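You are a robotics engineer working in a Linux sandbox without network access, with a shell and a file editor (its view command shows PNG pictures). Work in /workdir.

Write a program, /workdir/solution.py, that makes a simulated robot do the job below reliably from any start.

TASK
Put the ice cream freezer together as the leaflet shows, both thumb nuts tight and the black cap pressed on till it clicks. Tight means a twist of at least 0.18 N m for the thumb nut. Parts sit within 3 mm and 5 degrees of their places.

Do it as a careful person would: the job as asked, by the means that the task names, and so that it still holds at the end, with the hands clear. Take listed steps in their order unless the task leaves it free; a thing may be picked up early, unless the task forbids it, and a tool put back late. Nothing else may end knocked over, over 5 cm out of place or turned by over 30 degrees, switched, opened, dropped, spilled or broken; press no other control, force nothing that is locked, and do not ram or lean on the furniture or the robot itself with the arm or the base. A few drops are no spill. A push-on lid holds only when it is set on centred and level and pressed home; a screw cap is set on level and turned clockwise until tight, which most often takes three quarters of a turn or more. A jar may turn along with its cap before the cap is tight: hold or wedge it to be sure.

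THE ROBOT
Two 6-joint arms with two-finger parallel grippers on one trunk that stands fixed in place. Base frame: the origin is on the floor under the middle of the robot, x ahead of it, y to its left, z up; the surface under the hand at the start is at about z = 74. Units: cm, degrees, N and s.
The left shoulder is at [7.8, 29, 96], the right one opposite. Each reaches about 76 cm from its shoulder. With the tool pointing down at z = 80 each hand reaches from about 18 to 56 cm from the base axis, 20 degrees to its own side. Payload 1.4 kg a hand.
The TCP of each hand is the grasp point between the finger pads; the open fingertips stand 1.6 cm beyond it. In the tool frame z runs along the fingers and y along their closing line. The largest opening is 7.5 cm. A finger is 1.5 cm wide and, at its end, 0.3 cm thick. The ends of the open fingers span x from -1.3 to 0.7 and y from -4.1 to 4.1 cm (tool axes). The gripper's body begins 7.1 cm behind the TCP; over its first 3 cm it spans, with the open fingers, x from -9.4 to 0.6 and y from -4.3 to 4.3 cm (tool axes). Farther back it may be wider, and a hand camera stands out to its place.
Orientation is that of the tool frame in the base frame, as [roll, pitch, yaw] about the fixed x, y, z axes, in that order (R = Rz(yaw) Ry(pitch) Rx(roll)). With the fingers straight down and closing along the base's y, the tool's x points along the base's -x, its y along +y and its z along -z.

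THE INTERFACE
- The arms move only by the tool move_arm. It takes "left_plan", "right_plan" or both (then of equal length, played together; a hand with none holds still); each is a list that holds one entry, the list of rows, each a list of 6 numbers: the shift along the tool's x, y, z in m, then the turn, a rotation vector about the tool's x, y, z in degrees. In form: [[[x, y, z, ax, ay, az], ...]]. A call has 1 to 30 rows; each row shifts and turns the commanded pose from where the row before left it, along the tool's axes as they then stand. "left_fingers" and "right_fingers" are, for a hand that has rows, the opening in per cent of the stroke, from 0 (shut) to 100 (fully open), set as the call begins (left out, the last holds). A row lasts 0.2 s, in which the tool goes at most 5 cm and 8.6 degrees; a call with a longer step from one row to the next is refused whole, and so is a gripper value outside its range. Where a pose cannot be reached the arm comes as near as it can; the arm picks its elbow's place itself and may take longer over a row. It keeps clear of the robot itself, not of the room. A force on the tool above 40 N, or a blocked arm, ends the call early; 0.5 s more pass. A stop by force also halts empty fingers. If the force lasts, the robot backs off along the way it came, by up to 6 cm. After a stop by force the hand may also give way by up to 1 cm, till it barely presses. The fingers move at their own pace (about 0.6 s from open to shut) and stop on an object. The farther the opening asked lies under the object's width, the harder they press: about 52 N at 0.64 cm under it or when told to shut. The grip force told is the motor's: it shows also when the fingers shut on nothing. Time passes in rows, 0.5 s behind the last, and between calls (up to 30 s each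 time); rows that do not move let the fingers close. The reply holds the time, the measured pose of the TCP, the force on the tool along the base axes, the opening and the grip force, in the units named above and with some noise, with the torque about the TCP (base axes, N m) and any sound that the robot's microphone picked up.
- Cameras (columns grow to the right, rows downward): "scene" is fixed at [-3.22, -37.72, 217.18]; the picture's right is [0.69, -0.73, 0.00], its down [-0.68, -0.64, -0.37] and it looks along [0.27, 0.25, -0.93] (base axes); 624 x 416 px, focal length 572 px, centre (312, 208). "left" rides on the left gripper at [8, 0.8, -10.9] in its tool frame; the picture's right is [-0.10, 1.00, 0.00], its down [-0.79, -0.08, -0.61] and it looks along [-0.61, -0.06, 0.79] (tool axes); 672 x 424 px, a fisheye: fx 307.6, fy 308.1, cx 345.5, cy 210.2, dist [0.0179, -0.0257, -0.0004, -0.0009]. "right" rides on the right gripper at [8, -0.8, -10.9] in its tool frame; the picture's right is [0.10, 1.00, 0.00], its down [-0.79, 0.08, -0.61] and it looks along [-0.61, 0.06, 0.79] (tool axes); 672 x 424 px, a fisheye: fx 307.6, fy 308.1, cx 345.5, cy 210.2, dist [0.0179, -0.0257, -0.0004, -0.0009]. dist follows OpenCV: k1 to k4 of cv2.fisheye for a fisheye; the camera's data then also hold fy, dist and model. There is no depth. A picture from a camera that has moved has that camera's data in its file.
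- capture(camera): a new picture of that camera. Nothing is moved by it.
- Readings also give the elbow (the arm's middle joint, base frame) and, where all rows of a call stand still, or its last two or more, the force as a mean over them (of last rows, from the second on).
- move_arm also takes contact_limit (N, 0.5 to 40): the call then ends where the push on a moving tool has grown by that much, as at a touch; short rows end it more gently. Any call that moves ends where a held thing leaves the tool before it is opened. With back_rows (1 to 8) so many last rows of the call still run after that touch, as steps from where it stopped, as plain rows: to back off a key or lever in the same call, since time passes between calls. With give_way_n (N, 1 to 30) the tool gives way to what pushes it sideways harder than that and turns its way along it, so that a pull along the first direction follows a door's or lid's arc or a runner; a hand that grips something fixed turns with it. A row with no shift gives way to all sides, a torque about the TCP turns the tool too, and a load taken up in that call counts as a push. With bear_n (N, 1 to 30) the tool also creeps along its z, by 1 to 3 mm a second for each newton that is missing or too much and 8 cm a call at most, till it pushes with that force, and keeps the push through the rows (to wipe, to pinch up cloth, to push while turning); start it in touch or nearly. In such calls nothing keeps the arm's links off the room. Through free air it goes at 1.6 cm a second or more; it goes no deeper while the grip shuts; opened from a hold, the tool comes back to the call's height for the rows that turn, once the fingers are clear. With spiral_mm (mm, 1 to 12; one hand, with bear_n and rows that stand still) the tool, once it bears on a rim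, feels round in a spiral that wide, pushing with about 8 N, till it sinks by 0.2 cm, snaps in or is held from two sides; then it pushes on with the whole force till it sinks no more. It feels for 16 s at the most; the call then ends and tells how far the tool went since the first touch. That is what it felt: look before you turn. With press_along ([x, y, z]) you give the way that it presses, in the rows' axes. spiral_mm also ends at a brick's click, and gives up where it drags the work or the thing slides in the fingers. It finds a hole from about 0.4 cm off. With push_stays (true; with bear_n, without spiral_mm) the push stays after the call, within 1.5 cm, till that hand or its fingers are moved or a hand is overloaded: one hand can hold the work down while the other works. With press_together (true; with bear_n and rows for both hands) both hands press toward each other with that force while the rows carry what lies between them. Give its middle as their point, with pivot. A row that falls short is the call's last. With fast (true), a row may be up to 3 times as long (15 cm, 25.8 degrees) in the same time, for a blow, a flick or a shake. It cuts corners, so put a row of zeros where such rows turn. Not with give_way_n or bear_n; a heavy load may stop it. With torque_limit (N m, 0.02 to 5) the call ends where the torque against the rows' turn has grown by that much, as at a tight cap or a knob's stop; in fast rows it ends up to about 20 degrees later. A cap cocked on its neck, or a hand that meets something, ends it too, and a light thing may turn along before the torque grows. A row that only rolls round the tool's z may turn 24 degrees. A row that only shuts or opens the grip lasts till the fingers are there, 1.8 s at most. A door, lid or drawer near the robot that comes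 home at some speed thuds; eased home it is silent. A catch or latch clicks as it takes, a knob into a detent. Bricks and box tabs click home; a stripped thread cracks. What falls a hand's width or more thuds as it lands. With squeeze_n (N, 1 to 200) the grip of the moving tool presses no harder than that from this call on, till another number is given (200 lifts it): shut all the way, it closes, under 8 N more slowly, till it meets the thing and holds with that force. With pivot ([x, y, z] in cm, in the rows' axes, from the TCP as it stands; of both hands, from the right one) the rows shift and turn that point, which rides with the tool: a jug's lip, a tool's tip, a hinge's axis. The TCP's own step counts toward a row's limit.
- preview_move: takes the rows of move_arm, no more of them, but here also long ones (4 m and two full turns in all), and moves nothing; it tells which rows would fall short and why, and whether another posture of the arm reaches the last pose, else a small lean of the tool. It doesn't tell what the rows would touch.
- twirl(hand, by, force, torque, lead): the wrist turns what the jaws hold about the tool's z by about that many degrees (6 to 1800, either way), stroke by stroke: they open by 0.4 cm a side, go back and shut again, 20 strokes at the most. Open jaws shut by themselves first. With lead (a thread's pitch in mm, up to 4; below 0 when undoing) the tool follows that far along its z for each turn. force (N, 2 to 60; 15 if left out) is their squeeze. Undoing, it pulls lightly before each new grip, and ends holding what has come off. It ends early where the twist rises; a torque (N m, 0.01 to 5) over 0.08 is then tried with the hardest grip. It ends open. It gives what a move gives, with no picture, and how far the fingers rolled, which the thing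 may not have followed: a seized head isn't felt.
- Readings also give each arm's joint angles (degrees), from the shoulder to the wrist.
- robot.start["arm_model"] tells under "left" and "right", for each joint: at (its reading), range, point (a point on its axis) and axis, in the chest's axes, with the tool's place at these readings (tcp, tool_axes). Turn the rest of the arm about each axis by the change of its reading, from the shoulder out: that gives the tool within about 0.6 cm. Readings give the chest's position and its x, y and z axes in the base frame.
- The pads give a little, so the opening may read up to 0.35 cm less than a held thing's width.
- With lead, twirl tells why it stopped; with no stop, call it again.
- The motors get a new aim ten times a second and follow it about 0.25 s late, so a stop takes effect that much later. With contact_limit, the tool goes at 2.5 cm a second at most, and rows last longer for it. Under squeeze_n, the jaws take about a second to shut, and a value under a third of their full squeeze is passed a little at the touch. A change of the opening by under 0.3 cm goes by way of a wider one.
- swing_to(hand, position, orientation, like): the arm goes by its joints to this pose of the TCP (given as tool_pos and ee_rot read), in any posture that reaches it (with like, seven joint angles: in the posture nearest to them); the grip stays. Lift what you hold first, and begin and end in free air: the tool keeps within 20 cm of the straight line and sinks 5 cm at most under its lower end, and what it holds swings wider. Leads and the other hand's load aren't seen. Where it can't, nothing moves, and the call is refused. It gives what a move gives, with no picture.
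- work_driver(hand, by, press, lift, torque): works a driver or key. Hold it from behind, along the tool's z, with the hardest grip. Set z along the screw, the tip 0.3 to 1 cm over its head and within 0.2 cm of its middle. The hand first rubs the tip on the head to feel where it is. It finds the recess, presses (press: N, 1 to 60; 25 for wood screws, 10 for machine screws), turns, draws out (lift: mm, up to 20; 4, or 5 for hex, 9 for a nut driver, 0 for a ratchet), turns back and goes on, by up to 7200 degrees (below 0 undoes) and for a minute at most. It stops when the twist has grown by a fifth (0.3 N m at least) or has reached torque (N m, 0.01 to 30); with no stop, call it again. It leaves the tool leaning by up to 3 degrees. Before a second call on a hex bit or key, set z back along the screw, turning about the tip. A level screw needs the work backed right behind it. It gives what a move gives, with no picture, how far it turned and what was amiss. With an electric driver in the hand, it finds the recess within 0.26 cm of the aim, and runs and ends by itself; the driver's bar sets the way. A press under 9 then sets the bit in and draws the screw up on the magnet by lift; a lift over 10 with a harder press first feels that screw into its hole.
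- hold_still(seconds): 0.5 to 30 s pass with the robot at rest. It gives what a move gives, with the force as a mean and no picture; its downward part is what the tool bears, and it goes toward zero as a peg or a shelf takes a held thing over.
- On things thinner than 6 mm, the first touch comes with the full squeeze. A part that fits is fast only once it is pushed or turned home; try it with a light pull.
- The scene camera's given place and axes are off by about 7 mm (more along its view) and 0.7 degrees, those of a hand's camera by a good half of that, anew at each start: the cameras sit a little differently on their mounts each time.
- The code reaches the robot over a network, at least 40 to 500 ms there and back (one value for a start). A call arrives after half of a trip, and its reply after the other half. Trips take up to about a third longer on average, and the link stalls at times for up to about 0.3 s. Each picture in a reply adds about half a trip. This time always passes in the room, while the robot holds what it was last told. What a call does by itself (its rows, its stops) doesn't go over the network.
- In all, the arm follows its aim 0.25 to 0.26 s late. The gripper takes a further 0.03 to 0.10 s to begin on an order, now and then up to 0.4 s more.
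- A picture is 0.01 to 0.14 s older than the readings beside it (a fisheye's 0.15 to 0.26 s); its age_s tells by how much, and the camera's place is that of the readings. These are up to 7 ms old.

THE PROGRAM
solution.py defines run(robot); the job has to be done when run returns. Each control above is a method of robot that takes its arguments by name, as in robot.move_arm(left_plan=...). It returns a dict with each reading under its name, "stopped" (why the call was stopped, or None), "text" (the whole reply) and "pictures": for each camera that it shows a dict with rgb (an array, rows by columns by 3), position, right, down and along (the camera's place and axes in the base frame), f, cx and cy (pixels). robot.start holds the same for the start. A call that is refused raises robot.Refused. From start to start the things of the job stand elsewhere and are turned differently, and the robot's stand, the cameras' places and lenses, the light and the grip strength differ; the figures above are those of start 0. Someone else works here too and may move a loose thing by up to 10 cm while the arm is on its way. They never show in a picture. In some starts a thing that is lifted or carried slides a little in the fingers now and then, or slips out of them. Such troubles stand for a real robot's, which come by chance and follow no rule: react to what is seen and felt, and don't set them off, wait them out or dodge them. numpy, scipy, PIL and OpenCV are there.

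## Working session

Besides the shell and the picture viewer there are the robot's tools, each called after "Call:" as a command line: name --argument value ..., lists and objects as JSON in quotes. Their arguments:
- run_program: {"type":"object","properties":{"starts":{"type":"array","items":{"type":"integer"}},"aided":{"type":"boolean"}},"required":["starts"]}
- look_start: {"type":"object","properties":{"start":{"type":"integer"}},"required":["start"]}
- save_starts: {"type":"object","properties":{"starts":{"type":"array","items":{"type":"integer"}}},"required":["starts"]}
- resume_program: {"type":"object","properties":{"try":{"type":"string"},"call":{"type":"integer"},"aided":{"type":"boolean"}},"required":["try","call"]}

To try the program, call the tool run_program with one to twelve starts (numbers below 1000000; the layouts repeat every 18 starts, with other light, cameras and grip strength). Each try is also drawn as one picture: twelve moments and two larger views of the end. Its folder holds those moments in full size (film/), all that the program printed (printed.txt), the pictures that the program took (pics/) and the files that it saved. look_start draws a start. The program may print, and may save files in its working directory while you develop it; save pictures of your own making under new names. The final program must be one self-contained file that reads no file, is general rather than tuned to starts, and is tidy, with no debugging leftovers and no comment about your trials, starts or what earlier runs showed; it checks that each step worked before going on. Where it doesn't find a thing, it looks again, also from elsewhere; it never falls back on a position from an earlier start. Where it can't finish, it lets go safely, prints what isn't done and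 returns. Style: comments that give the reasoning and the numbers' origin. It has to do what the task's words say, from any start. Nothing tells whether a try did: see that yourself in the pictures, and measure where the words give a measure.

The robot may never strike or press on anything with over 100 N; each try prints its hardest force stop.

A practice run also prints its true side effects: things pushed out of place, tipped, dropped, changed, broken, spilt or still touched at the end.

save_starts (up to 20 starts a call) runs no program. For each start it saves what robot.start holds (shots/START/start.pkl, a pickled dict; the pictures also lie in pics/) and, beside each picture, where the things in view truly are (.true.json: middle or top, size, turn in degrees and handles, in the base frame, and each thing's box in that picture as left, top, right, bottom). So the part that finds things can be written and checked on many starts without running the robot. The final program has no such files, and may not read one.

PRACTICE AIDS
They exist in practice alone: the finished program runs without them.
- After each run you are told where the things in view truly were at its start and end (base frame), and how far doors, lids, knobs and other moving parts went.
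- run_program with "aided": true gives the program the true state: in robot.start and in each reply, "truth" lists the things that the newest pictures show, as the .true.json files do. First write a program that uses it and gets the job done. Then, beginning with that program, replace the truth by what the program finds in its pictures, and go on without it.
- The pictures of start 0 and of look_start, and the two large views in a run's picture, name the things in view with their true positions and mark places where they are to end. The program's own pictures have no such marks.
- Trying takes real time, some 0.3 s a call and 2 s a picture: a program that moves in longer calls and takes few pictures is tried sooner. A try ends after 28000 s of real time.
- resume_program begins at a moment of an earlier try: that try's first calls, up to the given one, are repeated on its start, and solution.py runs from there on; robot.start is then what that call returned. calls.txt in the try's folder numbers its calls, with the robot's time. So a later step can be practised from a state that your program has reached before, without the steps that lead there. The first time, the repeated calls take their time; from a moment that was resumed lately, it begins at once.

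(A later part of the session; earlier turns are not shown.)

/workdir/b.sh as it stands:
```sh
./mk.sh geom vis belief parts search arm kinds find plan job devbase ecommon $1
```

```bash
cd /workdir && cat src/job.py
```

```text
ORDER = ('canister', 'dasher', 'lid', 'bridge', 'nut', 'nut', 'crank', 'cap')
STATIONS = [(35, 32), (38, -14), (58, 36), (60, -14), (64, 12), (28, 8), (45, 58), (45, -40)]  # points that cover the table
PITCH = 0.1  # cm that a nut sinks in a turn
HOVER = 0.45  # cm over a gate: twice what the hand may be off in height
LIGHT = 12  # N: a grip that turns a free nut, but slips before it can strain the thread


class Job(Planner):
    def __init__(self, robot):
        super().__init__(Rig(robot))
        belief = self.rig.belief
        self.pail, self.steps, self.rest = Part(belief, 'pail'), [Part(belief, name) for name in ORDER], Part(belief, 'rest')
        self.rig.parts, self.tried = [self.pail, *self.steps, self.rest], None

    # Looking

    def begin(self):
        rig, pictures = self.rig, self.rig.robot.start['pictures']
        finder = Finder(rig)
        for arm in rig.arms:
            rig.calibrate(rig.view(arm, pictures))
        for arm in (None, *rig.arms):
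            finder.add(rig.view(arm, pictures))
        for arm in rig.arms:
            self.attempt(self.park, arm)
        # Large parts first: they tell where the cameras are, and account for what they hide.
        self.survey(sorted([self.pail, *self.steps], key=lambda p: -p.mesh.radius), finder)
        # The table's edge is not looked for: as far as the parts stand, there is table.
        points = [point[:2] for mesh, T in self.obstacles() for point in apply(T, mesh.points)]
        if points:
            self.table = np.array([np.min(points, axis=0), np.max(points, axis=0)])
        if self.named('bridge').seen:
            self.rest.put(self.named('bridge'), pose(-Z * 1.2), doubt((0.2, 0.2, 0.02), (0.1, 0.1, 1)))
            self.rest.pass_to(None)
            self.rest.seen = True

    def survey(self, parts, finder=None):
        """Looks for those of the parts that are not known, from more and more places."""
        rig, fresh, finder = self.rig, finder is not None, finder or Finder(self.rig, self.table[1, 0] + 2)
        stations = [] if fresh else [np.r_[p.middle()[:2], TABLE + 2] for p in parts if not p.seen for _ in range(2)][:4]
        near, asked = len(stations), []
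        stations += [np.array([x, y, TABLE + 2]) for x, y in STATIONS]
        arms = [None] if fresh else [None, *rig.arms]
        for turn in range(len(stations) + 6):
            for arm in arms:
                finder.add(rig.view(arm))
            for part in parts:
                if not part.seen:
                    finder.find(part, not fresh or turn > 5, np.inf if fresh or turn > near else 24, [] if fresh else self.landings(part))
            print('  survey', turn, 'missing', [p.name for p in parts if not p.seen])  # dev
            for view in finder.views[-len(arms):]: note(rig, view, {})  # dev
            if all(part.seen for part in parts):
                return
            hunches = [(score, point) for score, part, point in finder.hunches if not part.seen and all(np.linalg.norm(point - p) > 4 for p in asked)]
            if hunches and len(asked) < 6:
                asked.append(max(hunches, key=lambda h: h[0])[1])
                stations.insert(0, asked[-1])
            if not stations:
                return
            arm, T = self.lookout(stations.pop(0), [view.camera.pose()[:3, 3] for view in finder.views])
            arms = [None, arm] if arm and self.attempt(self.travel, arm, T, fingers=7.5) else []

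    def landings(self, part):
        """Where a part that was lost over its place may have come down: on that, or caught just above."""
        if not (self.pail.seen and part.kind.gates and self.misfit(part)[0] < 3):
            return []
        seat = min(self.seats(part)[0], key=lambda T: gap(T, part.pose())[1])
        return [shifted(seat, Z * above) for above in (0.3, 1.4)]

    def look(self, arm, *parts):
        """Takes a picture and takes in the pail, the bridge on it and these parts. Tells whether the last of them was seen.
        A loose part that should be in plain view and is not has been moved, and counts as lost."""
        view = self.rig.view(arm)
        landmarks = [self.pail] + [p for p in self.steps if p.home and p.name == 'bridge']
        fits = {part: self.rig.sight(view, part, self.jumps(part)) for part in dict.fromkeys((*landmarks, *parts)) if part.seen}
        note(self.rig, view, fits)  # dev
        for part, fit in fits.items():
            if part.holder is None and not fit.good and fit.support < 0.5 and fit.share > 0.45 and fit.count > 20:
                part.seen = False
        if not self.pail.seen:
            raise Trouble('the pail is not where it was')
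        return bool(parts) and parts[-1].seen and fits[parts[-1]].good

    def jumps(self, part):
        """Covariances of the sudden moves that a part may make. Between the pads it slides and swings
        in their plane; standing, it is pushed over the table; on the pail it shifts or drops within its play."""
        if isinstance(part.holder, Arm):
            axes, sizes = pose(part.grip.point, part.local[:3, :3].T), [doubt((k, 0.1 * k, k), (3 * k, 10 * k, 5 * k)) for k in (0.15, 0.6)]
        elif part.home:
            axes, sizes = np.eye(4), [] if self.named('bridge').home else [doubt((0.1, 0.1, 0.02), (0.7, 0.7, 5))]
        elif part.holder:
            axes, sizes = np.eye(4), [doubt((0.1, 0.1, k), (4 * k, 4 * k, 8)) for k in (0.3, 0.8)]
        else:
            axes, sizes = pose(part.mesh.middle, part.local[:3, :3].T), [doubt((0.3, 0.3, 0.02), (0.3, 0.3, 3))]
        return [adjoint(axes) * size @ (adjoint(axes) * size).T for size in sizes]

    def misfit(self, part):
        """How far the part lies beside its place and above it (cm), and by how much it is tilted."""
        T = inv(self.pail.pose()) @ part.pose()
        return np.hypot(T[0, 3] - part.stud, T[1, 3]), T[2, 3] - part.kind.seat, tilt_of(T)

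    # Moving

    def check(self, arm):
        """Makes sure that the last move went through, and that what was held still is."""
        part, halted = self.held(arm), arm.halted
        if halted:
            arm.send([arm.aim] * 3)
        if part and arm.width < max(0.12, part.grip.width - 0.8):
            part.pass_to(None)
            part.seen = False
            raise Trouble('the %s left the fingers' % part.name)
        if halted:
            raise Trouble('the %s arm was stopped: %s' % (arm.side, halted))

    def travel(self, arm, goal, **options):
        self.park(self.rig.other(arm))
        arm.follow(sum(self.route(arm, goal), []), **options)
        self.check(arm)

    def park(self, arm):
        """Swings the arm out to its side, clear of the other's work and of the scene camera's view."""
        goal = arm.chain.forward(np.array([48 * np.sign(arm.chain.base[1]) * arm.chain.axes[0, 2], 0, 85, 80, 90, 0]))
        if gap(arm.pose(), goal)[0] > 6:
            arm.follow(sum(self.route(arm, goal), []))
            self.check(arm)

    def steer(self, arm, T, tolerance):
        for _ in range(3):
            if gap(arm.pose(), T)[0] > tolerance:
                arm.glide(T, pace=1.2)
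                self.check(arm)

    def shift(self, arm, by):
        """Moves the hand straight by so much, or as far as the arm goes."""
        shares = [share for share in np.linspace(1, 0.1, 10) if arm.slack(shifted(arm.pose(), by * share)) > 0]
        if shares:
            arm.glide(shifted(arm.pose(), by * shares[0]), pace=1.2, free=False)
            self.check(arm)

    def grasp(self, part, hold):
        arm, grip, self.tried = hold.arm, hold.grip.moved(inv(part.pose()) @ hold.tool), hold
        print('PICK', part.name, arm.side, f'cost {hold.cost:.1f} lean {180 - tilt_of(hold.tool):.0f}', hold.tool[:3, 3])  # dev

        def before(far):
            return part.pose() @ grip.tool @ pose(-Z * far)

        # The hand waits with its fingertips over the part's top, for the part may have been moved.
        top = apply(part.pose(), part.mesh.points)[:, 2].max()
        far = np.clip((top + 1.5 - hold.tool[2, 3]) / max(0.5, -hold.tool[2, 2]) + 1.6, 3, 9)
        while far > 1 and (arm.slack(before(far)) < 2 or hand_room(before(far), grip.width + 3, self.obstacles(part)) < 0.6):
            far -= 0.5
        self.park(self.rig.other(arm))
        arm.follow(self.route(arm, before(far))[0], fingers=min(7.5, grip.width + 3))
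        self.check(arm)
        loose = [p for p in self.steps if p.seen and p.holder is None]
        self.look(arm, *loose)
        if not all(p.seen for p in loose):
            raise Trouble('the %s is not where it was' % next(p.name for p in loose if not p.seen))
        self.travel(arm, before(far))
        if not self.look(arm, part):
            part.seen = False
            raise Trouble('the %s is not where it was' % part.name)
        arm.glide(before(1.0), pace=1.2, fingers=grip.width + 2)
        self.check(arm)
        self.look(arm, part)
        if not part.seen:
            raise Trouble('the %s is not where it was' % part.name)
        self.steer(arm, before(0), 0.13)
        show(arm, 'at grip', before(0))  # dev
        arm.jaws(0)
        part.pass_to(arm)
        part.grip = grip
        # The closing jaws centre the part between them.
        part.loosen(doubt((0.1, 0.3, 0.06), (1.5, 1.5, 3)), pose(apply(part.pose(), grip.point), arm.pose()[:3, :3]))
        part.local = shifted(part.local, -Y * apply(part.local, grip.point)[1])
        self.check(arm)

    def pick(self, part, hold):
        arm, seated = hold.arm, part.holder is not None
        self.grasp(part, hold)
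        was = part.local  # dev
        self.shift(arm, Z * (max(0.5, part.kind.lift() - self.misfit(part)[1]) if seated else 2.5))
        self.look(arm, part)
        show(arm, 'lifted'); print('   in hand moved', p6(inv(was) @ part.local))  # dev

    def release(self, part, arm, holder):
        """Lets go of the part and draws the hand back. Tells whether the part is then seen."""
        arm.ease()
        part.pass_to(holder)
        part.loosen(doubt((0.08, 0.08, 0.15), 1))
        arm.jaws(part.grip.width + 1.2)
        self.shift(arm, unit(0.5 * Z - arm.pose()[:3, 2]) * 3.5)
        return self.look(arm, part)

    def set_down(self, part):
        """Sets the held part down on a free spot of the table."""
        arm = part.holder
        put = self.relay(part, [Hold(0, arm, part.grip.moved(inv(part.local)), None)], self.finishes(part))
        if put is None:
            raise Trouble('there is no room to set the %s down' % part.name)
        goal, self.tried = put.tool @ part.local, put
        print('SET DOWN', part.name, p6(goal), f'cost {put.cost:.1f} lean {180 - tilt_of(put.tool):.0f}')  # dev
        self.travel(arm, shifted(put.tool, Z * 2.5))
        self.look(arm, *[p for p in self.steps if p.seen and p.holder is None], part)
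        arm.glide(shifted(goal, Z * 0.8) @ inv(part.local), shifted(goal, -Z * 0.3) @ inv(part.local), pace=0.5, free=False)
        self.check(arm)
        self.leave(part)

    def leave(self, part):
        """Lets go of a part that touches the table, where it falls into the nearest of its rests."""
        arm, kind = part.holder, part.kind
        arm.ease()
        middle, T = part.middle(), part.pose()
        rest = min((R @ S for R in kind.rests for S in kind.alike), key=lambda R: np.linalg.norm(R[2, :3] - T[2, :3]) + 0.1 * abs(R[2, 3] - T[2, 3]))
        arm.jaws(part.grip.width + 2)
        part.put(None, upright([*middle[:2], 0], yaw_of(T @ inv(rest))) @ rest, np.zeros(6))
        part.loosen(doubt((0.4, 0.4, 0.03), (0.2, 0.2, 5) if rest[2, 2] > 0.9 else 4), pose(middle))
        self.shift(arm, -arm.pose()[:3, 2] * 4.5)
        part.seen = self.look(arm, part)

    def make_way(self, part):
        """Slides the pail aside where the part lies close behind it, no farther than need be."""
        for far in () if self.takes(part) else (4,) if self.takes(part, 0.4) else (4, 8, 12):
            if way := self.way_for(part, far):
                by, hold = way
                print('MAKE WAY', by)  # dev
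                self.grasp(self.pail, hold)
                aim = goal = shifted(hold.arm.pose(), by)
                for _ in range(4):  # the soft arm stays behind by the pail's friction, so it is led on
                    hold.arm.glide(shifted(aim, Z * 0.3), pace=0.6, free=False)
                    self.check(hold.arm)
                    lag = (goal - hold.arm.pose())[:3, 3] * [1, 1, 0]
                    show(hold.arm, 'slid', goal); truth(self.rig, 'pail')  # dev
                    aim = shifted(aim, lag)
                    if lag @ unit(by) < 0.6:
                        break
                return self.leave(self.pail)

    # Fitting

    def over(self, part, home, gate, up):
        """The part's pose, level and turned as at home (pail's axes), in line with the gate and up cm over it."""
        guide = self.named(gate[0])
        point = apply(guide.pose(), [*home[:2, 3], gate[1]] if guide is self.pail else Z * gate[1])
        return pose(point + Z * up, (self.pail.pose() @ home)[:3, :3])

    def align(self, part, home, gate, aside):
        """Brings the part in line with the gate, just over it."""
        arm, play = part.holder, gate[2]
        for attempt in range(5):
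            self.look(arm, self.named(gate[0]), part)
            T = shifted(self.over(part, home, gate, HOVER), aside)
            off = part.pose()[:3, 3] - T[:3, 3]
            print('   gate', *gate[:2], 'off', off, rotvec(part.pose() @ inv(T)), 'F', arm.force)  # dev
            if np.hypot(*off[:2]) < play + 0.02 * attempt and off[2] < max(0.4, 3 * play) or attempt == 4:
                break
            if off[2] < -HOVER - 0.2:  # it may be beside the gate
                self.shift(arm, -Z * off[2])
            arm.glide(T @ inv(part.local), pace=1.2)
            self.check(arm)

    def descend(self, arm, T):
        """Goes down to T in short steps, and no farther once the hand stays behind. The arm is soft: a
        centimetre of command beyond a touch presses with some 5 N, and slides the hand outward."""
        drop = arm.pose()[2, 3] - T[2, 3]
        for up in np.linspace(drop, 0, int(max(0, drop) / 0.6) + 2)[1:]:
            arm.glide(shifted(T, Z * up), free=False)
            self.check(arm)
            if arm.pose()[2, 3] - T[2, 3] - up > 0.6:
                break

    def wiggle(self, part, T, reach):
        """Lets the part sink slowly past T, where it was caught, while it goes to and fro in all directions:
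        only in the first light touch does it slide freely. The crank is also rocked, to find the square."""
        arm, rock = part.holder, Z * 5 * (part.name == 'crank')
        poses = [shifted(T, heading(300 * t) * reach * np.sin(12 * np.pi * t) + Z * (0.3 - 0.9 * t)) for t in np.arange(1, 61) / 60]
        arm.glide(*(turned(U, rock * np.sin(np.radians(24 * i)), U[:3, 3]) @ inv(part.local) for i, U in enumerate(poses)), free=False)
< truncated lines 279-297 >
... height < within or height > caught - 0.2 or beside > 1.0 + gate[2]:
                break
            caught = height
            self.wiggle(part, at(caught), 0.4 if caught > kind.level(kind.gates[0]) - 0.3 else 0.6)
            beside, height = lies()
            print('     wiggled from', caught, 'to', height)  # dev
            if height > max(within, caught - 0.2):
                break
        return height < within and beside < 0.6 + gate[2]

    def lower(self, part, home):
        """Takes the part through its gates to its seat, and tells whether it got there. The pictures may be
        off by as much as a gate has play, so each new dip goes a little farther to one side or another."""
        kind = part.kind
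        within = {'nut': 0.72, 'cap': 0.5}.get(part.name, 0.2)  # a nut's thread takes 0.6 cm up, the cap's catch 0.3 cm
        stops = [(kind.level(gate) + HOVER, kind.level(gate) + HOVER + 0.6) for gate in kind.gates[1:]] + [(within - 0.6, within)]
        for attempt in range(7):
            aside = heading(137.5 * attempt) * 0.03 * attempt  # the golden angle spreads the dips evenly
            for gate, stop in zip(kind.gates, stops):
                if gate is kind.gates[-1] or self.misfit(part)[1] > stop[1]:
                    self.align(part, home, gate, aside)
                    if not self.sink(part, home, gate, aside, *stop):
                        break
            else:
                return True
        return False

    def fit(self, part, hold):
        """Takes the held part to its place and lets go. The cap is pressed on first, and a nut started."""
        arm, kind, self.tried = hold.arm, part.kind, hold
        home = inv(self.pail.pose()) @ hold.tool @ part.local
        self.travel(arm, shifted(hold.tool, Z * kind.lift()))
        self.rig.heard = ''
        dump(self, part.name + '_over')  # dev
        if not self.lower(part, home) and (self.misfit(part)[1] > kind.lift() - 1.3 or self.misfit(part)[0] > 0.6):  # let go, it would fall
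            raise Trouble('the %s does not go on' % part.name)
        if part.name == 'cap':
            self.press(part)
        if part.name == 'nut':
            self.start(part)
        part.seen = self.release(part, arm, self.pail) or self.inspect(part)
        print('   released', part.name, np.array(self.misfit(part)), part.seen, part.fast); truth(self.rig, part.name)  # dev

    def in_place(self, part, above=0.3):
        """Whether the part sits no higher than that. Once down it is held in line by what it sits on,
        to about 0.1 cm, so the wider bound to the side only allows for the pictures' error."""
        aside, height, tilt = self.misfit(part)
        # The crank droops by 8 degrees on its square until the cap holds it.
        return part.seen and part.holder is self.pail and aside < 0.5 and -0.4 < height < above and tilt < (12 if part.name == 'crank' else 5)

    def settle(self):
        """Each new part shifts those under it within their play, about 0.1 cm, and mostly out of sight: the
        lid pulls the dasher in line with itself, and so does the bridge, which then keeps it there."""
        canister, dasher, lid, bridge = self.steps[:4]
        for part in (canister, lid, bridge):
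            if part.home:
                part.loosen(doubt((0.05, 0.05, 0.01), (0.1, 0.1, 0.3)))
        if lid.home:
            guide = bridge if bridge.home else lid
            yaw = yaw_of(inv(guide.pose()) @ dasher.pose())
            dasher.put(guide, upright(Z * (dasher.kind.seat - guide.kind.seat), yaw), doubt((0.06, 0.06, 0.04), (0.1, 0.1, 4)))

    def inspect(self, part):
        """Looks at a part on the pail from above, from up to two places. Tells whether it is there."""
        eyes = []
        for _ in range(2):
            arm, T = self.lookout(apply(part.pose(), part.mesh.middle + Z * part.mesh.half[2]), eyes)
            if arm:
                self.travel(arm, T, fingers=7.5)
                eyes.append(arm.camera.pose()[:3, 3])
                if self.look(arm, part):
                    return True
        return False

    def press(self, cap):
        """Presses the held cap harder and harder till it clicks, which takes about 10 N."""
        arm = cap.holder
        for force in (8, 12, 16, 21, 27):
            if not self.clicked():
                T = pose([*apply(self.named('dasher').pose(), Z * 15)[:2], cap.pose()[2, 3] - 0.15], cap.pose()[:3, :3])
                arm.glide(T @ inv(cap.local), push=force, free=False, rest=3)
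                print('   press', force, np.array(self.misfit(cap)), 'F', arm.force, self.rig.heard); truth(self.rig, 'cap')  # dev
                if not self.clicked():
                    self.check(arm)
        cap.fast = self.clicked()

    def clicked(self):
        return 'snap' in self.rig.heard or 'click' in self.rig.heard

    # Nuts

    def sweep(self, nut, arm, grip):
        """The widest range of yaws (clockwise end, other end) through which the grip can turn the nut.
        The elbow stays well bent: a stretched arm sags, and would drag the pail along."""
        yaws, obstacles = np.arange(0, 720, 10), self.obstacles(nut, self.named('bridge'))
        tools = np.array([self.pail.pose() @ upright([nut.stud, 0, nut.kind.seat + 0.3], yaw) @ grip.tool for yaw in yaws[:36]])
        q, slack = arm.posture(tools)
        free = [s > 13 and abs(angle - 90) < 50 and hand_room(T, grip.width + 1, obstacles) > 0.7 for T, s, angle in zip(tools, slack, q[:, 4])] * 2
        runs = [(yaws[i], yaws[i] + 10 * (free[i:] + [False]).index(False) - 10) for i in range(36) if free[i]]
        low, high = max(runs, key=lambda r: r[1] - r[0], default=(0, 0))
        spare = max(0, high - low - 170) / 2
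        return low + spare, high - spare

    def on_nut(self, nut, grip, yaw):
        """The tool's pose on the nut, at that yaw about the stud."""
        return self.pail.pose() @ upright([nut.stud, 0, nut.local[2, 3]], yaw) @ grip.tool

    def turn(self, nut, arm, grip, first, last, step=8, **options):
        """Turns the hand about the stud. Gives the yaw that it has got to and the torque that it bears."""
        yaws = np.linspace(first, last, int(abs(last - first) / step) + 2)[1:]
        arm.follow([arm.joints_for(self.on_nut(nut, grip, yaw)) for yaw in yaws], **options)
        yaw = yaw_of(inv(self.pail.pose()) @ arm.pose() @ inv(grip.tool))
        torque = arm.torque + np.cross((arm.pose()[:3, 3] - nut.pose()[:3, 3]) / 100, arm.force)
        return (first + last) / 2 + wrap(yaw - (first + last) / 2), torque[2]

    def start(self, nut):
        """Gives the nut its first part of a turn before it is let go, where the grip allows that."""
        arm, grip = nut.holder, nut.grip.moved(inv(nut.local))
        low, high = self.sweep(nut, arm, grip)
        yaw = low + (yaw_of(inv(self.pail.pose()) @ nut.pose()) - low) % 360
        print('   start', low, high, yaw)  # dev
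        if yaw < high + 25:
            nut.pass_to(self.pail)
            reached = self.turn(nut, arm, grip, yaw, low, free=False, squeeze_n=LIGHT)[0]
            self.turned_by(nut, reached - yaw)

    def turned_by(self, nut, angle):
        nut.local = nut.local @ upright(Z * PITCH * angle / 360, angle)
        nut.loosen(doubt((0.02, 0.02, 0.04), (0.5, 0.5, 8)))

    def screw(self, nut):
        """Runs the nut down its stud stroke by stroke and tightens it, with the hand that has the
        longest stroke for the least lean. Tells whether the thread has taken."""
        sweeps = {(arm, grip): self.sweep(nut, arm, grip) for arm in self.rig.arms for grip in nut.kind.grips if grip.final and grip.lean in range(0, 57, 8)}
        arm, grip = max(sweeps, key=lambda k: min(160, sweeps[k][1] - sweeps[k][0]) - k[1].lean)
        low, high = sweeps[arm, grip]
        print('SCREW', arm.side, grip.lean, low, high)  # dev
        if high - low < 30:
            raise Trouble('no hand can turn the nut')
        yaw = (low + high) / 2
        self.travel(arm, self.on_nut(nut, grip, yaw) @ pose(-Z * 3), fingers=grip.width + 1.4)
        self.look(arm, nut)
        arm.glide(self.on_nut(nut, grip, yaw), pace=1.2)
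        drags, heights, bearing, nut.fast = [], [], False, False
        for _ in range(45):
            self.turn(nut, arm, grip, yaw, high)
            self.check(arm)
            if not self.look(arm, nut) and not self.look(arm, nut) or not self.in_place(nut, 1.0):
                nut.seen = False
                raise Trouble('the nut is not on its stud')
            heights.append(self.misfit(nut)[1])
            print('   stroke', len(heights), np.array(self.misfit(nut)), 'drags', np.array(drags[-3:]), bearing, 'off', arm.pose()[:3, 3] - self.on_nut(nut, grip, high)[:3, 3]); truth(self.rig, 'nut')  # dev
            # Two turns that do not take it down by a quarter of their due show that the thread has not taken.
            back = int(720 / (high - low)) + 1
            if len(heights) > back and heights[-1] > 0.45 and heights[-1 - back] - heights[-1] < 0.05:
                break
            self.steer(arm, self.on_nut(nut, grip, high), 0.33)
            self.turn(nut, arm, grip, high, high, fingers=0, squeeze_n=LIGHT, rest=5, free=False)
            yaw = high
            if not bearing:
                # Near the bridge a low limit stops the nut gently when it comes to bear.
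                yaw, torque = self.turn(nut, arm, grip, high, low, free=False, squeeze_n=LIGHT, **{'torque_limit': 0.12} if heights[-1] < 0.3 else {})
                bearing = bool(arm.halted) and heights[-1] < 0.3
                drags += [torque] * (not arm.halted)
                print('     turned to', f'{yaw:.0f} torque {torque:.2f}', arm.force)  # dev
            if bearing and yaw - low > 30:
                yaw, load = self.tighten(nut, arm, grip, yaw, low, np.median(drags[-5:] or [0.1]))
                bearing = load > 0.1
            self.turned_by(nut, yaw - high)
            arm.ease()
            arm.jaws(grip.width + 1.2)
            if nut.fast:
                break
        self.shift(arm, unit(0.5 * Z - arm.pose()[:3, 2]) * 3.5)
        nut.seen = self.look(arm, nut) or self.inspect(nut)
        return self.misfit(nut)[1] < 0.45

    def tighten(self, nut, arm, grip, yaw, low, drag):
        """Turns on with the full grip in small steps; gives the yaw reached and the last load. On a seated nut
        the torque grows by 0.013 N m a degree, and its reading is good to 0.05 N m once the joints' drag is
        taken off. So 0.3 N m twice running is well over the 0.18 asked, and 32 easy degrees mean a false alarm."""
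        arm.jaws(0)
        aim, loads = yaw, [0]
        while aim > low and not nut.fast and arm.width > grip.width - 0.5 and (len(loads) < 5 or max(loads[-2:]) > 0.1):
            step = 4 if loads[-1] > 0.1 else 8
            yaw, torque = self.turn(nut, arm, grip, aim, aim - step, 2, free=False, rest=3)
            aim -= step
            loads.append(torque - drag)
            print('     tighten', f'{aim:.0f} {yaw:.1f} {loads[-1]:.2f}', arm.force); truth(self.rig, 'nut')  # dev
            nut.fast = (min(loads[-2:]) > 0.3 or loads[-1] > 0.5) and arm.width > grip.width - 0.5
            if not nut.fast and arm.width > grip.width - 0.5:
                self.check(arm)
        return yaw, loads[-1]

    # The whole job

    def choose_stud(self, nut):
        """Of the free studs, the one that the nut gets to more easily."""
        costs = {}
        for nut.stud in {STUD, -STUD} - {p.stud for p in self.steps if p.home}:
            costs[nut.stud] = min((hold.cost for hold in self.finishes(nut).values()), default=np.inf)
        nut.stud = min(costs, key=costs.get)

    def advance(self, part, patient):
        """Takes the part one stage nearer home, from whatever state things are in. patient: whether a poor
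        hold is still to be bettered by setting the part down."""
        if part.name == 'nut' and not part.stud:
            self.choose_stud(part)
        if part.name == 'nut' and self.in_place(part, 1.0) and self.screw(part):
            return
        direct = True
        if part.holder is None:
            self.make_way(part)
        if not isinstance(part.holder, Arm):
            hold, direct = self.plan(part, patient)
            self.pick(part, hold)
            truth(self.rig, part.name)  # dev
        hold = direct and self.at_seat(part, part.holder, part.grip.moved(inv(part.local)), sure=0.3)
        if hold:
            print('FIT', part.name, f'cost {hold.cost:.1f} lean {180 - tilt_of(hold.tool):.0f}')  # dev
            self.fit(part, hold)
        else:
            self.set_down(part)

    def back_off(self):
        """After a step has failed: a part that is partly on is drawn straight off, and a hand that grips
        something fixed lets go, so that the next move drags nothing along."""
        for arm in self.rig.arms:
            part = self.held(arm)
            if part is self.pail:
                self.leave(part)
            elif part and part.fast:
                self.release(part, arm, self.pail)
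            elif part and self.misfit(part)[0] < 4:
                self.shift(arm, Z * max(0, part.kind.lift() - self.misfit(part)[1]))
            elif not part and arm.grip > 4:
                arm.ease()
                arm.jaws(arm.width + 1.2)

    def attempt(self, step, *arguments, **options):
        """Tells whether the step went through. If not, the hold that it tried is kept in mind."""
        self.tried = None
        try:
            step(*arguments, **options)
        except Trouble as trouble:
            print(trouble)
            if self.tried:
                self.tried.arm.failures.append(self.tried.tool)
            return False
        return True

    def install(self, part):
        """Works on the part till it is home, or gives up. Tells which."""
        for turn in range(14):
            lost = [p for p in (self.pail, *self.steps) if not p.seen and (p in (self.pail, part) or not p.missed)]
            if lost:
                self.survey(lost)
            for p in lost:
                p.missed = 0 if p.seen else p.missed + 1
            part.home = self.in_place(part) and (part.fast or part.name not in ('nut', 'cap'))
            if part.home:
                self.settle()
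            if part.home or part.missed > 2 or self.pail.missed > 2:
                break
            if part.seen and self.pail.seen and not self.attempt(self.advance, part, turn < 8):
                self.attempt(self.back_off)
        dump(self, part.name + str(self.steps.index(part)))  # dev
        return part.home

    def finish(self):
        """Sets down what is still held and takes both arms out of the way."""
        for arm in self.rig.arms:
            for _ in range(3):
                if self.held(arm) and not self.attempt(self.set_down, self.held(arm)):
                    self.attempt(self.back_off)
            self.attempt(self.park, arm)
```

```bash
cd /workdir && ./b.sh m1 && sed -n 275,300p src/job.py && cat src/main.py src/head.py src/m1.py src/devbase.py src/ecommon.py
```

```text
        only in the first light touch does it slide freely. The crank is also rocked, to find the square."""
        arm, rock = part.holder, Z * 5 * (part.name == 'crank')
        poses = [shifted(T, heading(300 * t) * reach * np.sin(12 * np.pi * t) + Z * (0.3 - 0.9 * t)) for t in np.arange(1, 61) / 60]
        arm.glide(*(turned(U, rock * np.sin(np.radians(24 * i)), U[:3, 3]) @ inv(part.local) for i, U in enumerate(poses)), free=False)
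        self.check(arm)

    def sink(self, part, home, gate, aside, depth, within):
        """Lets the part down through the gate, aiming at that depth over its seat. Tells whether it got
        within so much of the seat. Where it is caught it is wiggled, for as long as that takes it deeper."""
        arm, kind, caught = part.holder, part.kind, np.inf

        def at(height):
            return shifted(self.over(part, home, gate, height - kind.level(gate)), aside)

        def lies():
            self.look(arm, part)
            print('   sunk', np.array(self.misfit(part)), 'F', arm.force); truth(self.rig, part.name)  # dev
            return self.misfit(part)[:2]

        for _ in range(3):
            self.descend(arm, at(depth) @ inv(part.local))
            beside, height = lies()
            if height < within or height > caught - 0.2 or beside > 1.0 + gate[2]:
                break
            caught = height
            self.wiggle(part, at(caught), 0.4 if caught > kind.level(kind.gates[0]) - 0.3 else 0.6)
def run(robot):
    job = Job(robot)
    job.begin()
    for part in job.steps:
        if not job.install(part):
            break
    job.finish()
    missing = [part.name for part in job.steps if not part.home]
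    print('Not done: ' + ', '.join(missing) if missing else 'The freezer is put together.')
"""Puts the ice cream freezer together in the leaflet's order: canister, dasher, lid, bridge, both
thumb nuts, crank and cap.

The parts fit with about 1 mm of play, while the arms' readings are off by some millimetres and
degrees. So everything is steered by sight: models of the parts are laid on the pictures' edges, and
one Kalman filter holds the parts' poses together with the errors of the arms and the cameras. Each
part is looked at before it is taken, in the hand, over its place and after it is let go; a part
that was moved, has slid or has fallen is looked for and taken anew.

Lengths are in cm and angles in degrees unless said otherwise. A pose is a 4 x 4 matrix.
"""
def main(robot,start):
    job=Job(robot);job.begin();dump(job,'begun')
    all(job.install(p) for p in job.steps)
    job.finish()
    print('DONE',[(p.name,p.home) for p in job.steps])
import pickle,time,os,traceback,glob
np.set_printoptions(precision=2,suppress=True,linewidth=190)
class Recorder:
    def __init__(s,robot): s.r=robot;s.start=robot.start;s.Refused=robot.Refused;s.log=[('start',{},robot.start)];s.n=0
    def __getattr__(s,name):
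        def f(**kw):
            s.n+=1
            try: r=getattr(s.r,name)(**kw)
            except s.Refused as e: s.log.append((name,kw,str(e)));print('REFUSED',name,e);raise
            s.log.append((name,kw,r));s.last=r
            if name!='capture':
                known=('stopped','text','time','pictures','truth','chest position','chest axes')
                extra={k:v for k,v in r.items() if k not in known and not k.startswith(('left_','right_')) and 'joints allow' not in k}
                if extra or r.get('stopped'): print('   #',s.n,name,r.get('stopped'),extra)
            return r
        return f
    def save(s):
        out=[]
        for n,k,r in s.log:
            if isinstance(r,dict) and r.get('pictures'):
                r=dict(r,pictures={c:dict(p,rgb=cv2.imencode('.png',p['rgb'])[1]) for c,p in r['pictures'].items()})
            out.append((n,k,r))
        pickle.dump(out,open('log.pkl','wb'))
def run_dir(run,start='*'): return glob.glob(f'/workdir/runs/{int(run):03d}_start{start}')[0] if start!='*' else glob.glob(f'/workdir/runs/{int(run):03d}_*')[0]
def load_log(run,start='*'):
    L=pickle.load(open(run_dir(run,start)+'/log.pkl','rb'))
    for n,k,r in L:
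        if isinstance(r,dict):
            for p in (r.get('pictures') or {}).values(): p['rgb']=cv2.imdecode(p['rgb'],1)
    return L
class Replay:
    class Refused(Exception): pass
    def __init__(s,run,start='*'): s.log=load_log(run,start);s.start=s.log[0][2];s.n=0
    def __getattr__(s,name):
        def f(**kw):
            s.n+=1
            if s.n>=len(s.log): raise SystemExit('end of log')
            n,k,r=s.log[s.n]
            if n!=name or k.get('camera')!=kw.get('camera'): raise SystemExit(f'replay differs at {s.n}: {n} {k.get("camera")} vs {name} {kw.get("camera")}')
            if isinstance(r,str): raise s.Refused(r)
            s.last=r;return r
        return f
    def save(s): pass
TN={'pail':'freezer pail','canister':'cream canister','dasher':'dasher','lid':'canister lid','bridge':'bridge','crank':'crank','nut':'thumb nut','cap':'crank cap'}
def true_poses(things,name):
    out=[]
    for t in things:
        if t['name']==TN[name]:
            T=upright([*t['centre'][:2],t['foot_top_z'][0]],t['yaw'])
            out.append(T@pose([-2.9,0,0]) if name=='crank' else T)
    return out
def all_truth(start):
    import json
    T={}
    for c in ['scene','left','right']:
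        for t in json.load(open(f'/workdir/shots/{start%18}/pics/000_{c}.true.json'))['things']: T[(t['name'],tuple(t['centre']))]=t
    return list(T.values())
def start_no(): return int(os.getcwd().split('start')[-1].split('_')[0])
def p6(T): return np.r_[T[:3,3],rotvec(T)]
def overlay(rig,view,things=None,k=2):
    im=cv2.resize(view.rgb[:,:,::-1],None,fx=k,fy=k,interpolation=cv2.INTER_CUBIC)
    for t in things or rig.parts:
        if not getattr(t,'seen',True): continue
        try: o=Outline(view,t.mesh,inv(view.camera.pose())@t.pose(),rig.hiders(view,t))
        except Exception: continue
        for p in o.pixels: cv2.circle(im,tuple(np.round(((p+.5)*k-.5)*4).astype(int)),3,(0,255,255),-1,cv2.LINE_AA,2)
    return im
def note(rig,v,fits):
    side=v.arm.side if v.arm else 'scene'
    if fits: print('  see',rig.robot.n,side,', '.join(f'{t.name}{"" if f.good else "!!"} {f.count}:{f.support:.2f}/{f.surprise:.1f}{"J" if f.leapt else ""}' for t,f in fits.items() if f.count))
    cv2.imwrite(f'o{rig.robot.n:03d}_{side}.jpg',overlay(rig,v))
def show(A,t='',T=None):
    print(t,A.side,'#',A.rig.robot.n,'true',A.pose()[:3,3],'' if T is None else f'err {A.pose()[:3,3]-T[:3,3]} {rotvec(A.pose()@inv(T))}','F',A.force,A.torque,'w',A.width,A.grip)
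def truth(rig,*names):
    t=rig.robot.last.get('truth') or []
    if isinstance(t,dict): t=t.get('things',[])
    for x in t:
        if any(TN[n]==x['name'] for n in names): print('      truth',*[v for k,v in x.items() if k not in('size','box')])
KEEP=('errors','play','q','aim','bias','way','mount','local','holder','stud','seen','home','fast','missed','grip','width')
def dump(job,tag):
    rig=job.rig;M=rig.belief.members
    def enc(v):
        if any(v is x for x in M): return ('ref',M.index(v))
        return ('grip',vars(v)) if isinstance(v,Grip) else v
    pickle.dump(dict(P=rig.belief.P,members=[{k:enc(v) for k,v in vars(m).items() if k in KEEP} for m in M],n=rig.robot.n,table=job.table,tables=rig.tables,start=getattr(job,'start0',None) or {k:v for k,v in rig.robot.start.items()}),open(f'state_{tag}.pkl','wb'));print('=== state',tag,'at call',rig.robot.n)
def restore(robot,run,tag,start='*'):
    st=pickle.load(open(f'{run_dir(run,start)}/state_{tag}.pkl','rb'))
    now=robot.start;robot.start=st['start'];job=Job(robot);job.start0=st['start'];rig=job.rig;M=rig.belief.members
    while len(M)<len(st['members']): Thing(rig.belief,'x',None)
    def dec(v):
        if isinstance(v,tuple) and v[0]=='ref': return M[v[1]]
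        if isinstance(v,tuple) and v[0]=='grip': g=Grip.__new__(Grip);vars(g).update(v[1]);return g
        return v
    for m,k in zip(M,st['members']):
        for a,v in k.items(): setattr(m,a,dec(v))
    rig.belief.P=st['P'];robot.n=st['n'];rig.tables=st['tables'];job.table=st.get('table',np.array([[25.,-30],[60,50]]));robot.last=now
    for A in rig.arms: A.width=None;A.read(now)
    return job
def run(robot):
    import sys
    rec=Recorder(robot);out=sys.stdout;sys.stdout=open('dbg.txt','w',buffering=1)
    try: main(rec,start_no())
    except Exception: traceback.print_exc(file=out);traceback.print_exc(file=sys.stdout)
    finally: rec.save();sys.stdout=out
```

Call:
run_program --starts '[12,19,14,20,21,23]' --aided true

```text
start 12: the program ran to its end; ended at 1055 s after 551 calls; force stops 0; side effects: none; picture: runs/036_start12/film.png
truly, at the start (base frame, cm): freezer pail middle [47.2, 7.8, 81.9], turned 92.0 degrees; cream canister middle [41.8, 31.2, 79.6], turned -95.0 degrees; dasher middle [28.0, 19.8, 81.9], turned -132.0 degrees; canister lid middle [42.1, 43.6, 75.2], turned -32.0 degrees; bridge middle [42.4, -25.3, 75.7], turned -78.0 degrees; crank middle [31.8, 4.7, 76.5], turned 124.0 degrees; thumb nut middle [26.3, -18.4, 74.7], turned 45.0 degrees; thumb nut middle [54.7, -7.5, 74.7], turned -172.0 degrees; crank cap middle [32.0, -26.7, 74.9], turned -7.0 degrees; bridge rest middle [42.4, -25.3, 74.6], turned -78.0 degrees
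truly, at the end (base frame, cm): freezer pail middle [47.2, 7.8, 81.9], turned 93.0 degrees; cream canister middle [47.2, 7.9, 80.8], turned -134.0 degrees; canister lid middle [47.1, 7.8, 87.0], turned -78.0 degrees; bridge middle [47.1, 7.8, 88.8], turned -87.0 degrees; crank middle [44.2, 7.7, 91.6], turned -176.0 degrees; thumb nut middle [47.6, -2.1, 89.8], turned 26.0 degrees; thumb nut middle [46.7, 17.7, 89.8], turned 130.0 degrees; crank cap middle [47.2, 7.9, 91.4], turned 119.0 degrees; bridge rest middle [42.4, -25.3, 74.6], turned -78.0 degrees

start 19: the program ran to its end; ended at 1136 s after 547 calls; force stops 0; side effects: none; picture: runs/036_start19/film.png
truly, at the start (base frame, cm): freezer pail middle [49.4, 15.7, 81.9], turned -102.0 degrees; cream canister middle [43.2, 38.8, 79.6], turned 37.0 degrees; dasher middle [47.9, 55.4, 81.9], turned 158.0 degrees; canister lid middle [30.7, 39.0, 75.2], turned -178.0 degrees; bridge middle [56.9, -14.2, 75.7], turned -109.0 degrees; crank middle [42.9, -13.3, 76.5], turned -180.0 degrees; thumb nut middle [65.7, 12.4, 74.7], turned 66.0 degrees; thumb nut middle [35.4, -2.5, 74.7], turned 1.0 degrees; crank cap middle [35.2, -8.9, 74.9], turned -79.0 degrees; bridge rest middle [56.9, -14.2, 74.6], turned -109.0 degrees
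truly, at the end (base frame, cm): freezer pail middle [47.0, 14.2, 81.9], turned -100.0 degrees; cream canister middle [47.0, 14.3, 80.8], turned 10.0 degrees; canister lid middle [47.2, 14.3, 87.0], turned 125.0 degrees; bridge middle [47.0, 14.3, 88.8], turned -100.0 degrees; crank middle [44.1, 14.8, 91.6], turned 170.0 degrees; thumb nut middle [45.3, 4.5, 89.8], turned 21.0 degrees; thumb nut middle [48.6, 24.0, 89.8], turned -39.0 degrees; crank cap middle [47.1, 14.3, 91.4], turned -44.0 degrees

start 14: the program ran to its end; ended at 1007 s after 464 calls; force stops 0; side effects: none; picture: runs/036_start14/film.png
truly, at the start (base frame, cm): freezer pail middle [53.5, 20.3, 81.9], turned -91.0 degrees; cream canister middle [50.9, 43.2, 79.6], turned -2.0 degrees; dasher middle [39.7, 2.2, 81.9], turned 47.0 degrees; canister lid middle [54.3, 57.0, 75.2], turned -35.0 degrees; bridge middle [53.8, -17.2, 75.7], turned -108.0 degrees; crank middle [72.5, -18.1, 76.5], turned -50.0 degrees; thumb nut middle [37.6, 23.6, 74.7], turned 22.0 degrees; thumb nut middle [34.3, -16.4, 74.7], turned -17.0 degrees; crank cap middle [43.6, -20.2, 74.9], turned 80.0 degrees
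truly, at the end (base frame, cm): freezer pail middle [53.5, 20.3, 81.9], turned -91.0 degrees; cream canister middle [53.6, 20.2, 80.8], turned -33.0 degrees; dasher middle [53.6, 20.1, 83.5], turned 87.0 degrees; canister lid middle [53.6, 20.1, 87.0], turned -112.0 degrees; bridge middle [50.5, 21.8, 88.5], turned 88.0 degrees; crank middle [72.5, -18.1, 76.5], turned -50.0 degrees; thumb nut middle [37.6, 23.6, 74.7], turned 22.0 degrees; thumb nut middle [34.3, -16.4, 74.7], turned -17.0 degrees; crank cap middle [43.6, -20.2, 74.9], turned 80.0 degrees

start 20: the program ran to its end; ended at 1260 s after 603 calls; force stops 0; side effects: none; picture: runs/036_start20/film.png
truly, at the start (base frame, cm): freezer pail middle [45.0, 15.7, 81.9], turned 29.0 degrees; cream canister middle [48.0, 35.3, 79.6], turned -105.0 degrees; dasher middle [34.2, 34.9, 81.9], turned -85.0 degrees; canister lid middle [45.0, 51.9, 75.2], turned -102.0 degrees; bridge middle [50.8, -18.1, 75.7], turned -92.0 degrees; crank middle [59.0, -6.1, 76.5], turned 59.0 degrees; thumb nut middle [43.0, -13.9, 74.7], turned 65.0 degrees; thumb nut middle [35.9, -1.3, 74.7], turned -130.0 degrees; crank cap middle [43.7, -20.4, 74.9], turned -126.0 degrees; bridge rest middle [50.8, -18.1, 74.6], turned -92.0 degrees
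truly, at the end (base frame, cm): freezer pail middle [45.1, 15.8, 81.9], turned 29.0 degrees; cream canister middle [45.2, 15.8, 80.8], turned -141.0 degrees; canister lid middle [45.2, 15.8, 87.0], turned -144.0 degrees; bridge middle [45.1, 15.8, 88.8], turned 29.0 degrees; crank middle [47.8, 17.2, 91.7], turned 28.0 degrees; thumb nut middle [53.8, 20.5, 89.8], turned 57.0 degrees; thumb nut middle [36.4, 11.0, 89.8], turned 150.0 degrees; crank cap middle [45.2, 15.8, 91.4], turned -85.0 degrees

start 21: the program ran to its end; ended at 988 s after 477 calls; force stops 0; side effects: none; picture: runs/036_start21/film.png
truly, at the start (base frame, cm): freezer pail middle [43.9, 1.1, 81.9], turned -94.0 degrees; cream canister middle [56.1, 28.6, 79.6], turned -137.0 degrees; dasher middle [23.8, 7.9, 81.9], turned -62.0 degrees; canister lid middle [38.4, 35.2, 75.2], turned -92.0 degrees; bridge middle [35.6, -30.2, 75.7], turned -111.0 degrees; crank middle [24.2, -8.9, 76.5], turned -97.0 degrees; thumb nut middle [54.6, -28.7, 74.7], turned -109.0 degrees; thumb nut middle [30.9, -7.7, 74.7], turned 133.0 degrees; crank cap middle [23.5, -24.9, 74.9], turned -177.0 degrees; bridge rest middle [35.6, -30.2, 74.6], turned -111.0 degrees
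truly, at the end (base frame, cm): freezer pail middle [43.9, 1.0, 81.9], turned -94.0 degrees; cream canister middle [43.9, 1.1, 80.8], turned -161.0 degrees; dasher middle [43.9, 1.1, 83.5], turned -94.0 degrees; canister lid middle [43.9, 1.1, 87.0], turned -147.0 degrees; bridge middle [43.9, 1.1, 88.8], turned -94.0 degrees; crank middle [46.9, 0.9, 91.6], turned -4.0 degrees; thumb nut middle [43.2, -8.9, 89.8], turned -61.0 degrees; thumb nut middle [44.6, 10.9, 89.8], turned 61.0 degrees; crank cap middle [43.9, 1.1, 91.4], turned 148.0 degrees; bridge rest middle [35.6, -30.2, 74.6], turned -111.0 degrees

start 23: the program ran to its end; ended at 1167 s after 499 calls; force stops 0; side effects: none; picture: runs/036_start23/film.png
truly, at the start (base frame, cm): freezer pail middle [36.7, 27.0, 81.9], turned -168.0 degrees; cream canister middle [31.2, 49.9, 79.6], turned -49.0 degrees; dasher middle [59.1, 29.8, 81.9], turned -83.0 degrees; canister lid middle [60.4, 50.5, 75.2], turned -71.0 degrees; bridge middle [56.1, -7.3, 75.7], turned -66.0 degrees; crank middle [35.7, -19.4, 76.5], turned -166.0 degrees; thumb nut middle [35.4, 1.6, 74.7], turned -174.0 degrees; thumb nut middle [34.6, 6.9, 74.7], turned 133.0 degrees; crank cap middle [50.8, 11.3, 74.9], turned -147.0 degrees; bridge rest middle [56.1, -7.3, 74.6], turned -66.0 degrees
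truly, at the end (base frame, cm): freezer pail middle [36.8, 27.0, 81.9], turned -169.0 degrees; cream canister middle [36.8, 27.0, 80.8], turned -98.0 degrees; canister lid middle [36.8, 27.0, 87.0], turned -91.0 degrees; bridge middle [36.9, 27.0, 88.8], turned 11.0 degrees; crank middle [37.5, 24.1, 91.6], turned -78.0 degrees; thumb nut middle [46.5, 29.0, 89.8], turned 164.0 degrees; thumb nut middle [27.1, 25.0, 89.8], turned 56.0 degrees; crank cap middle [36.8, 27.0, 91.4], turned -130.0 degrees
```

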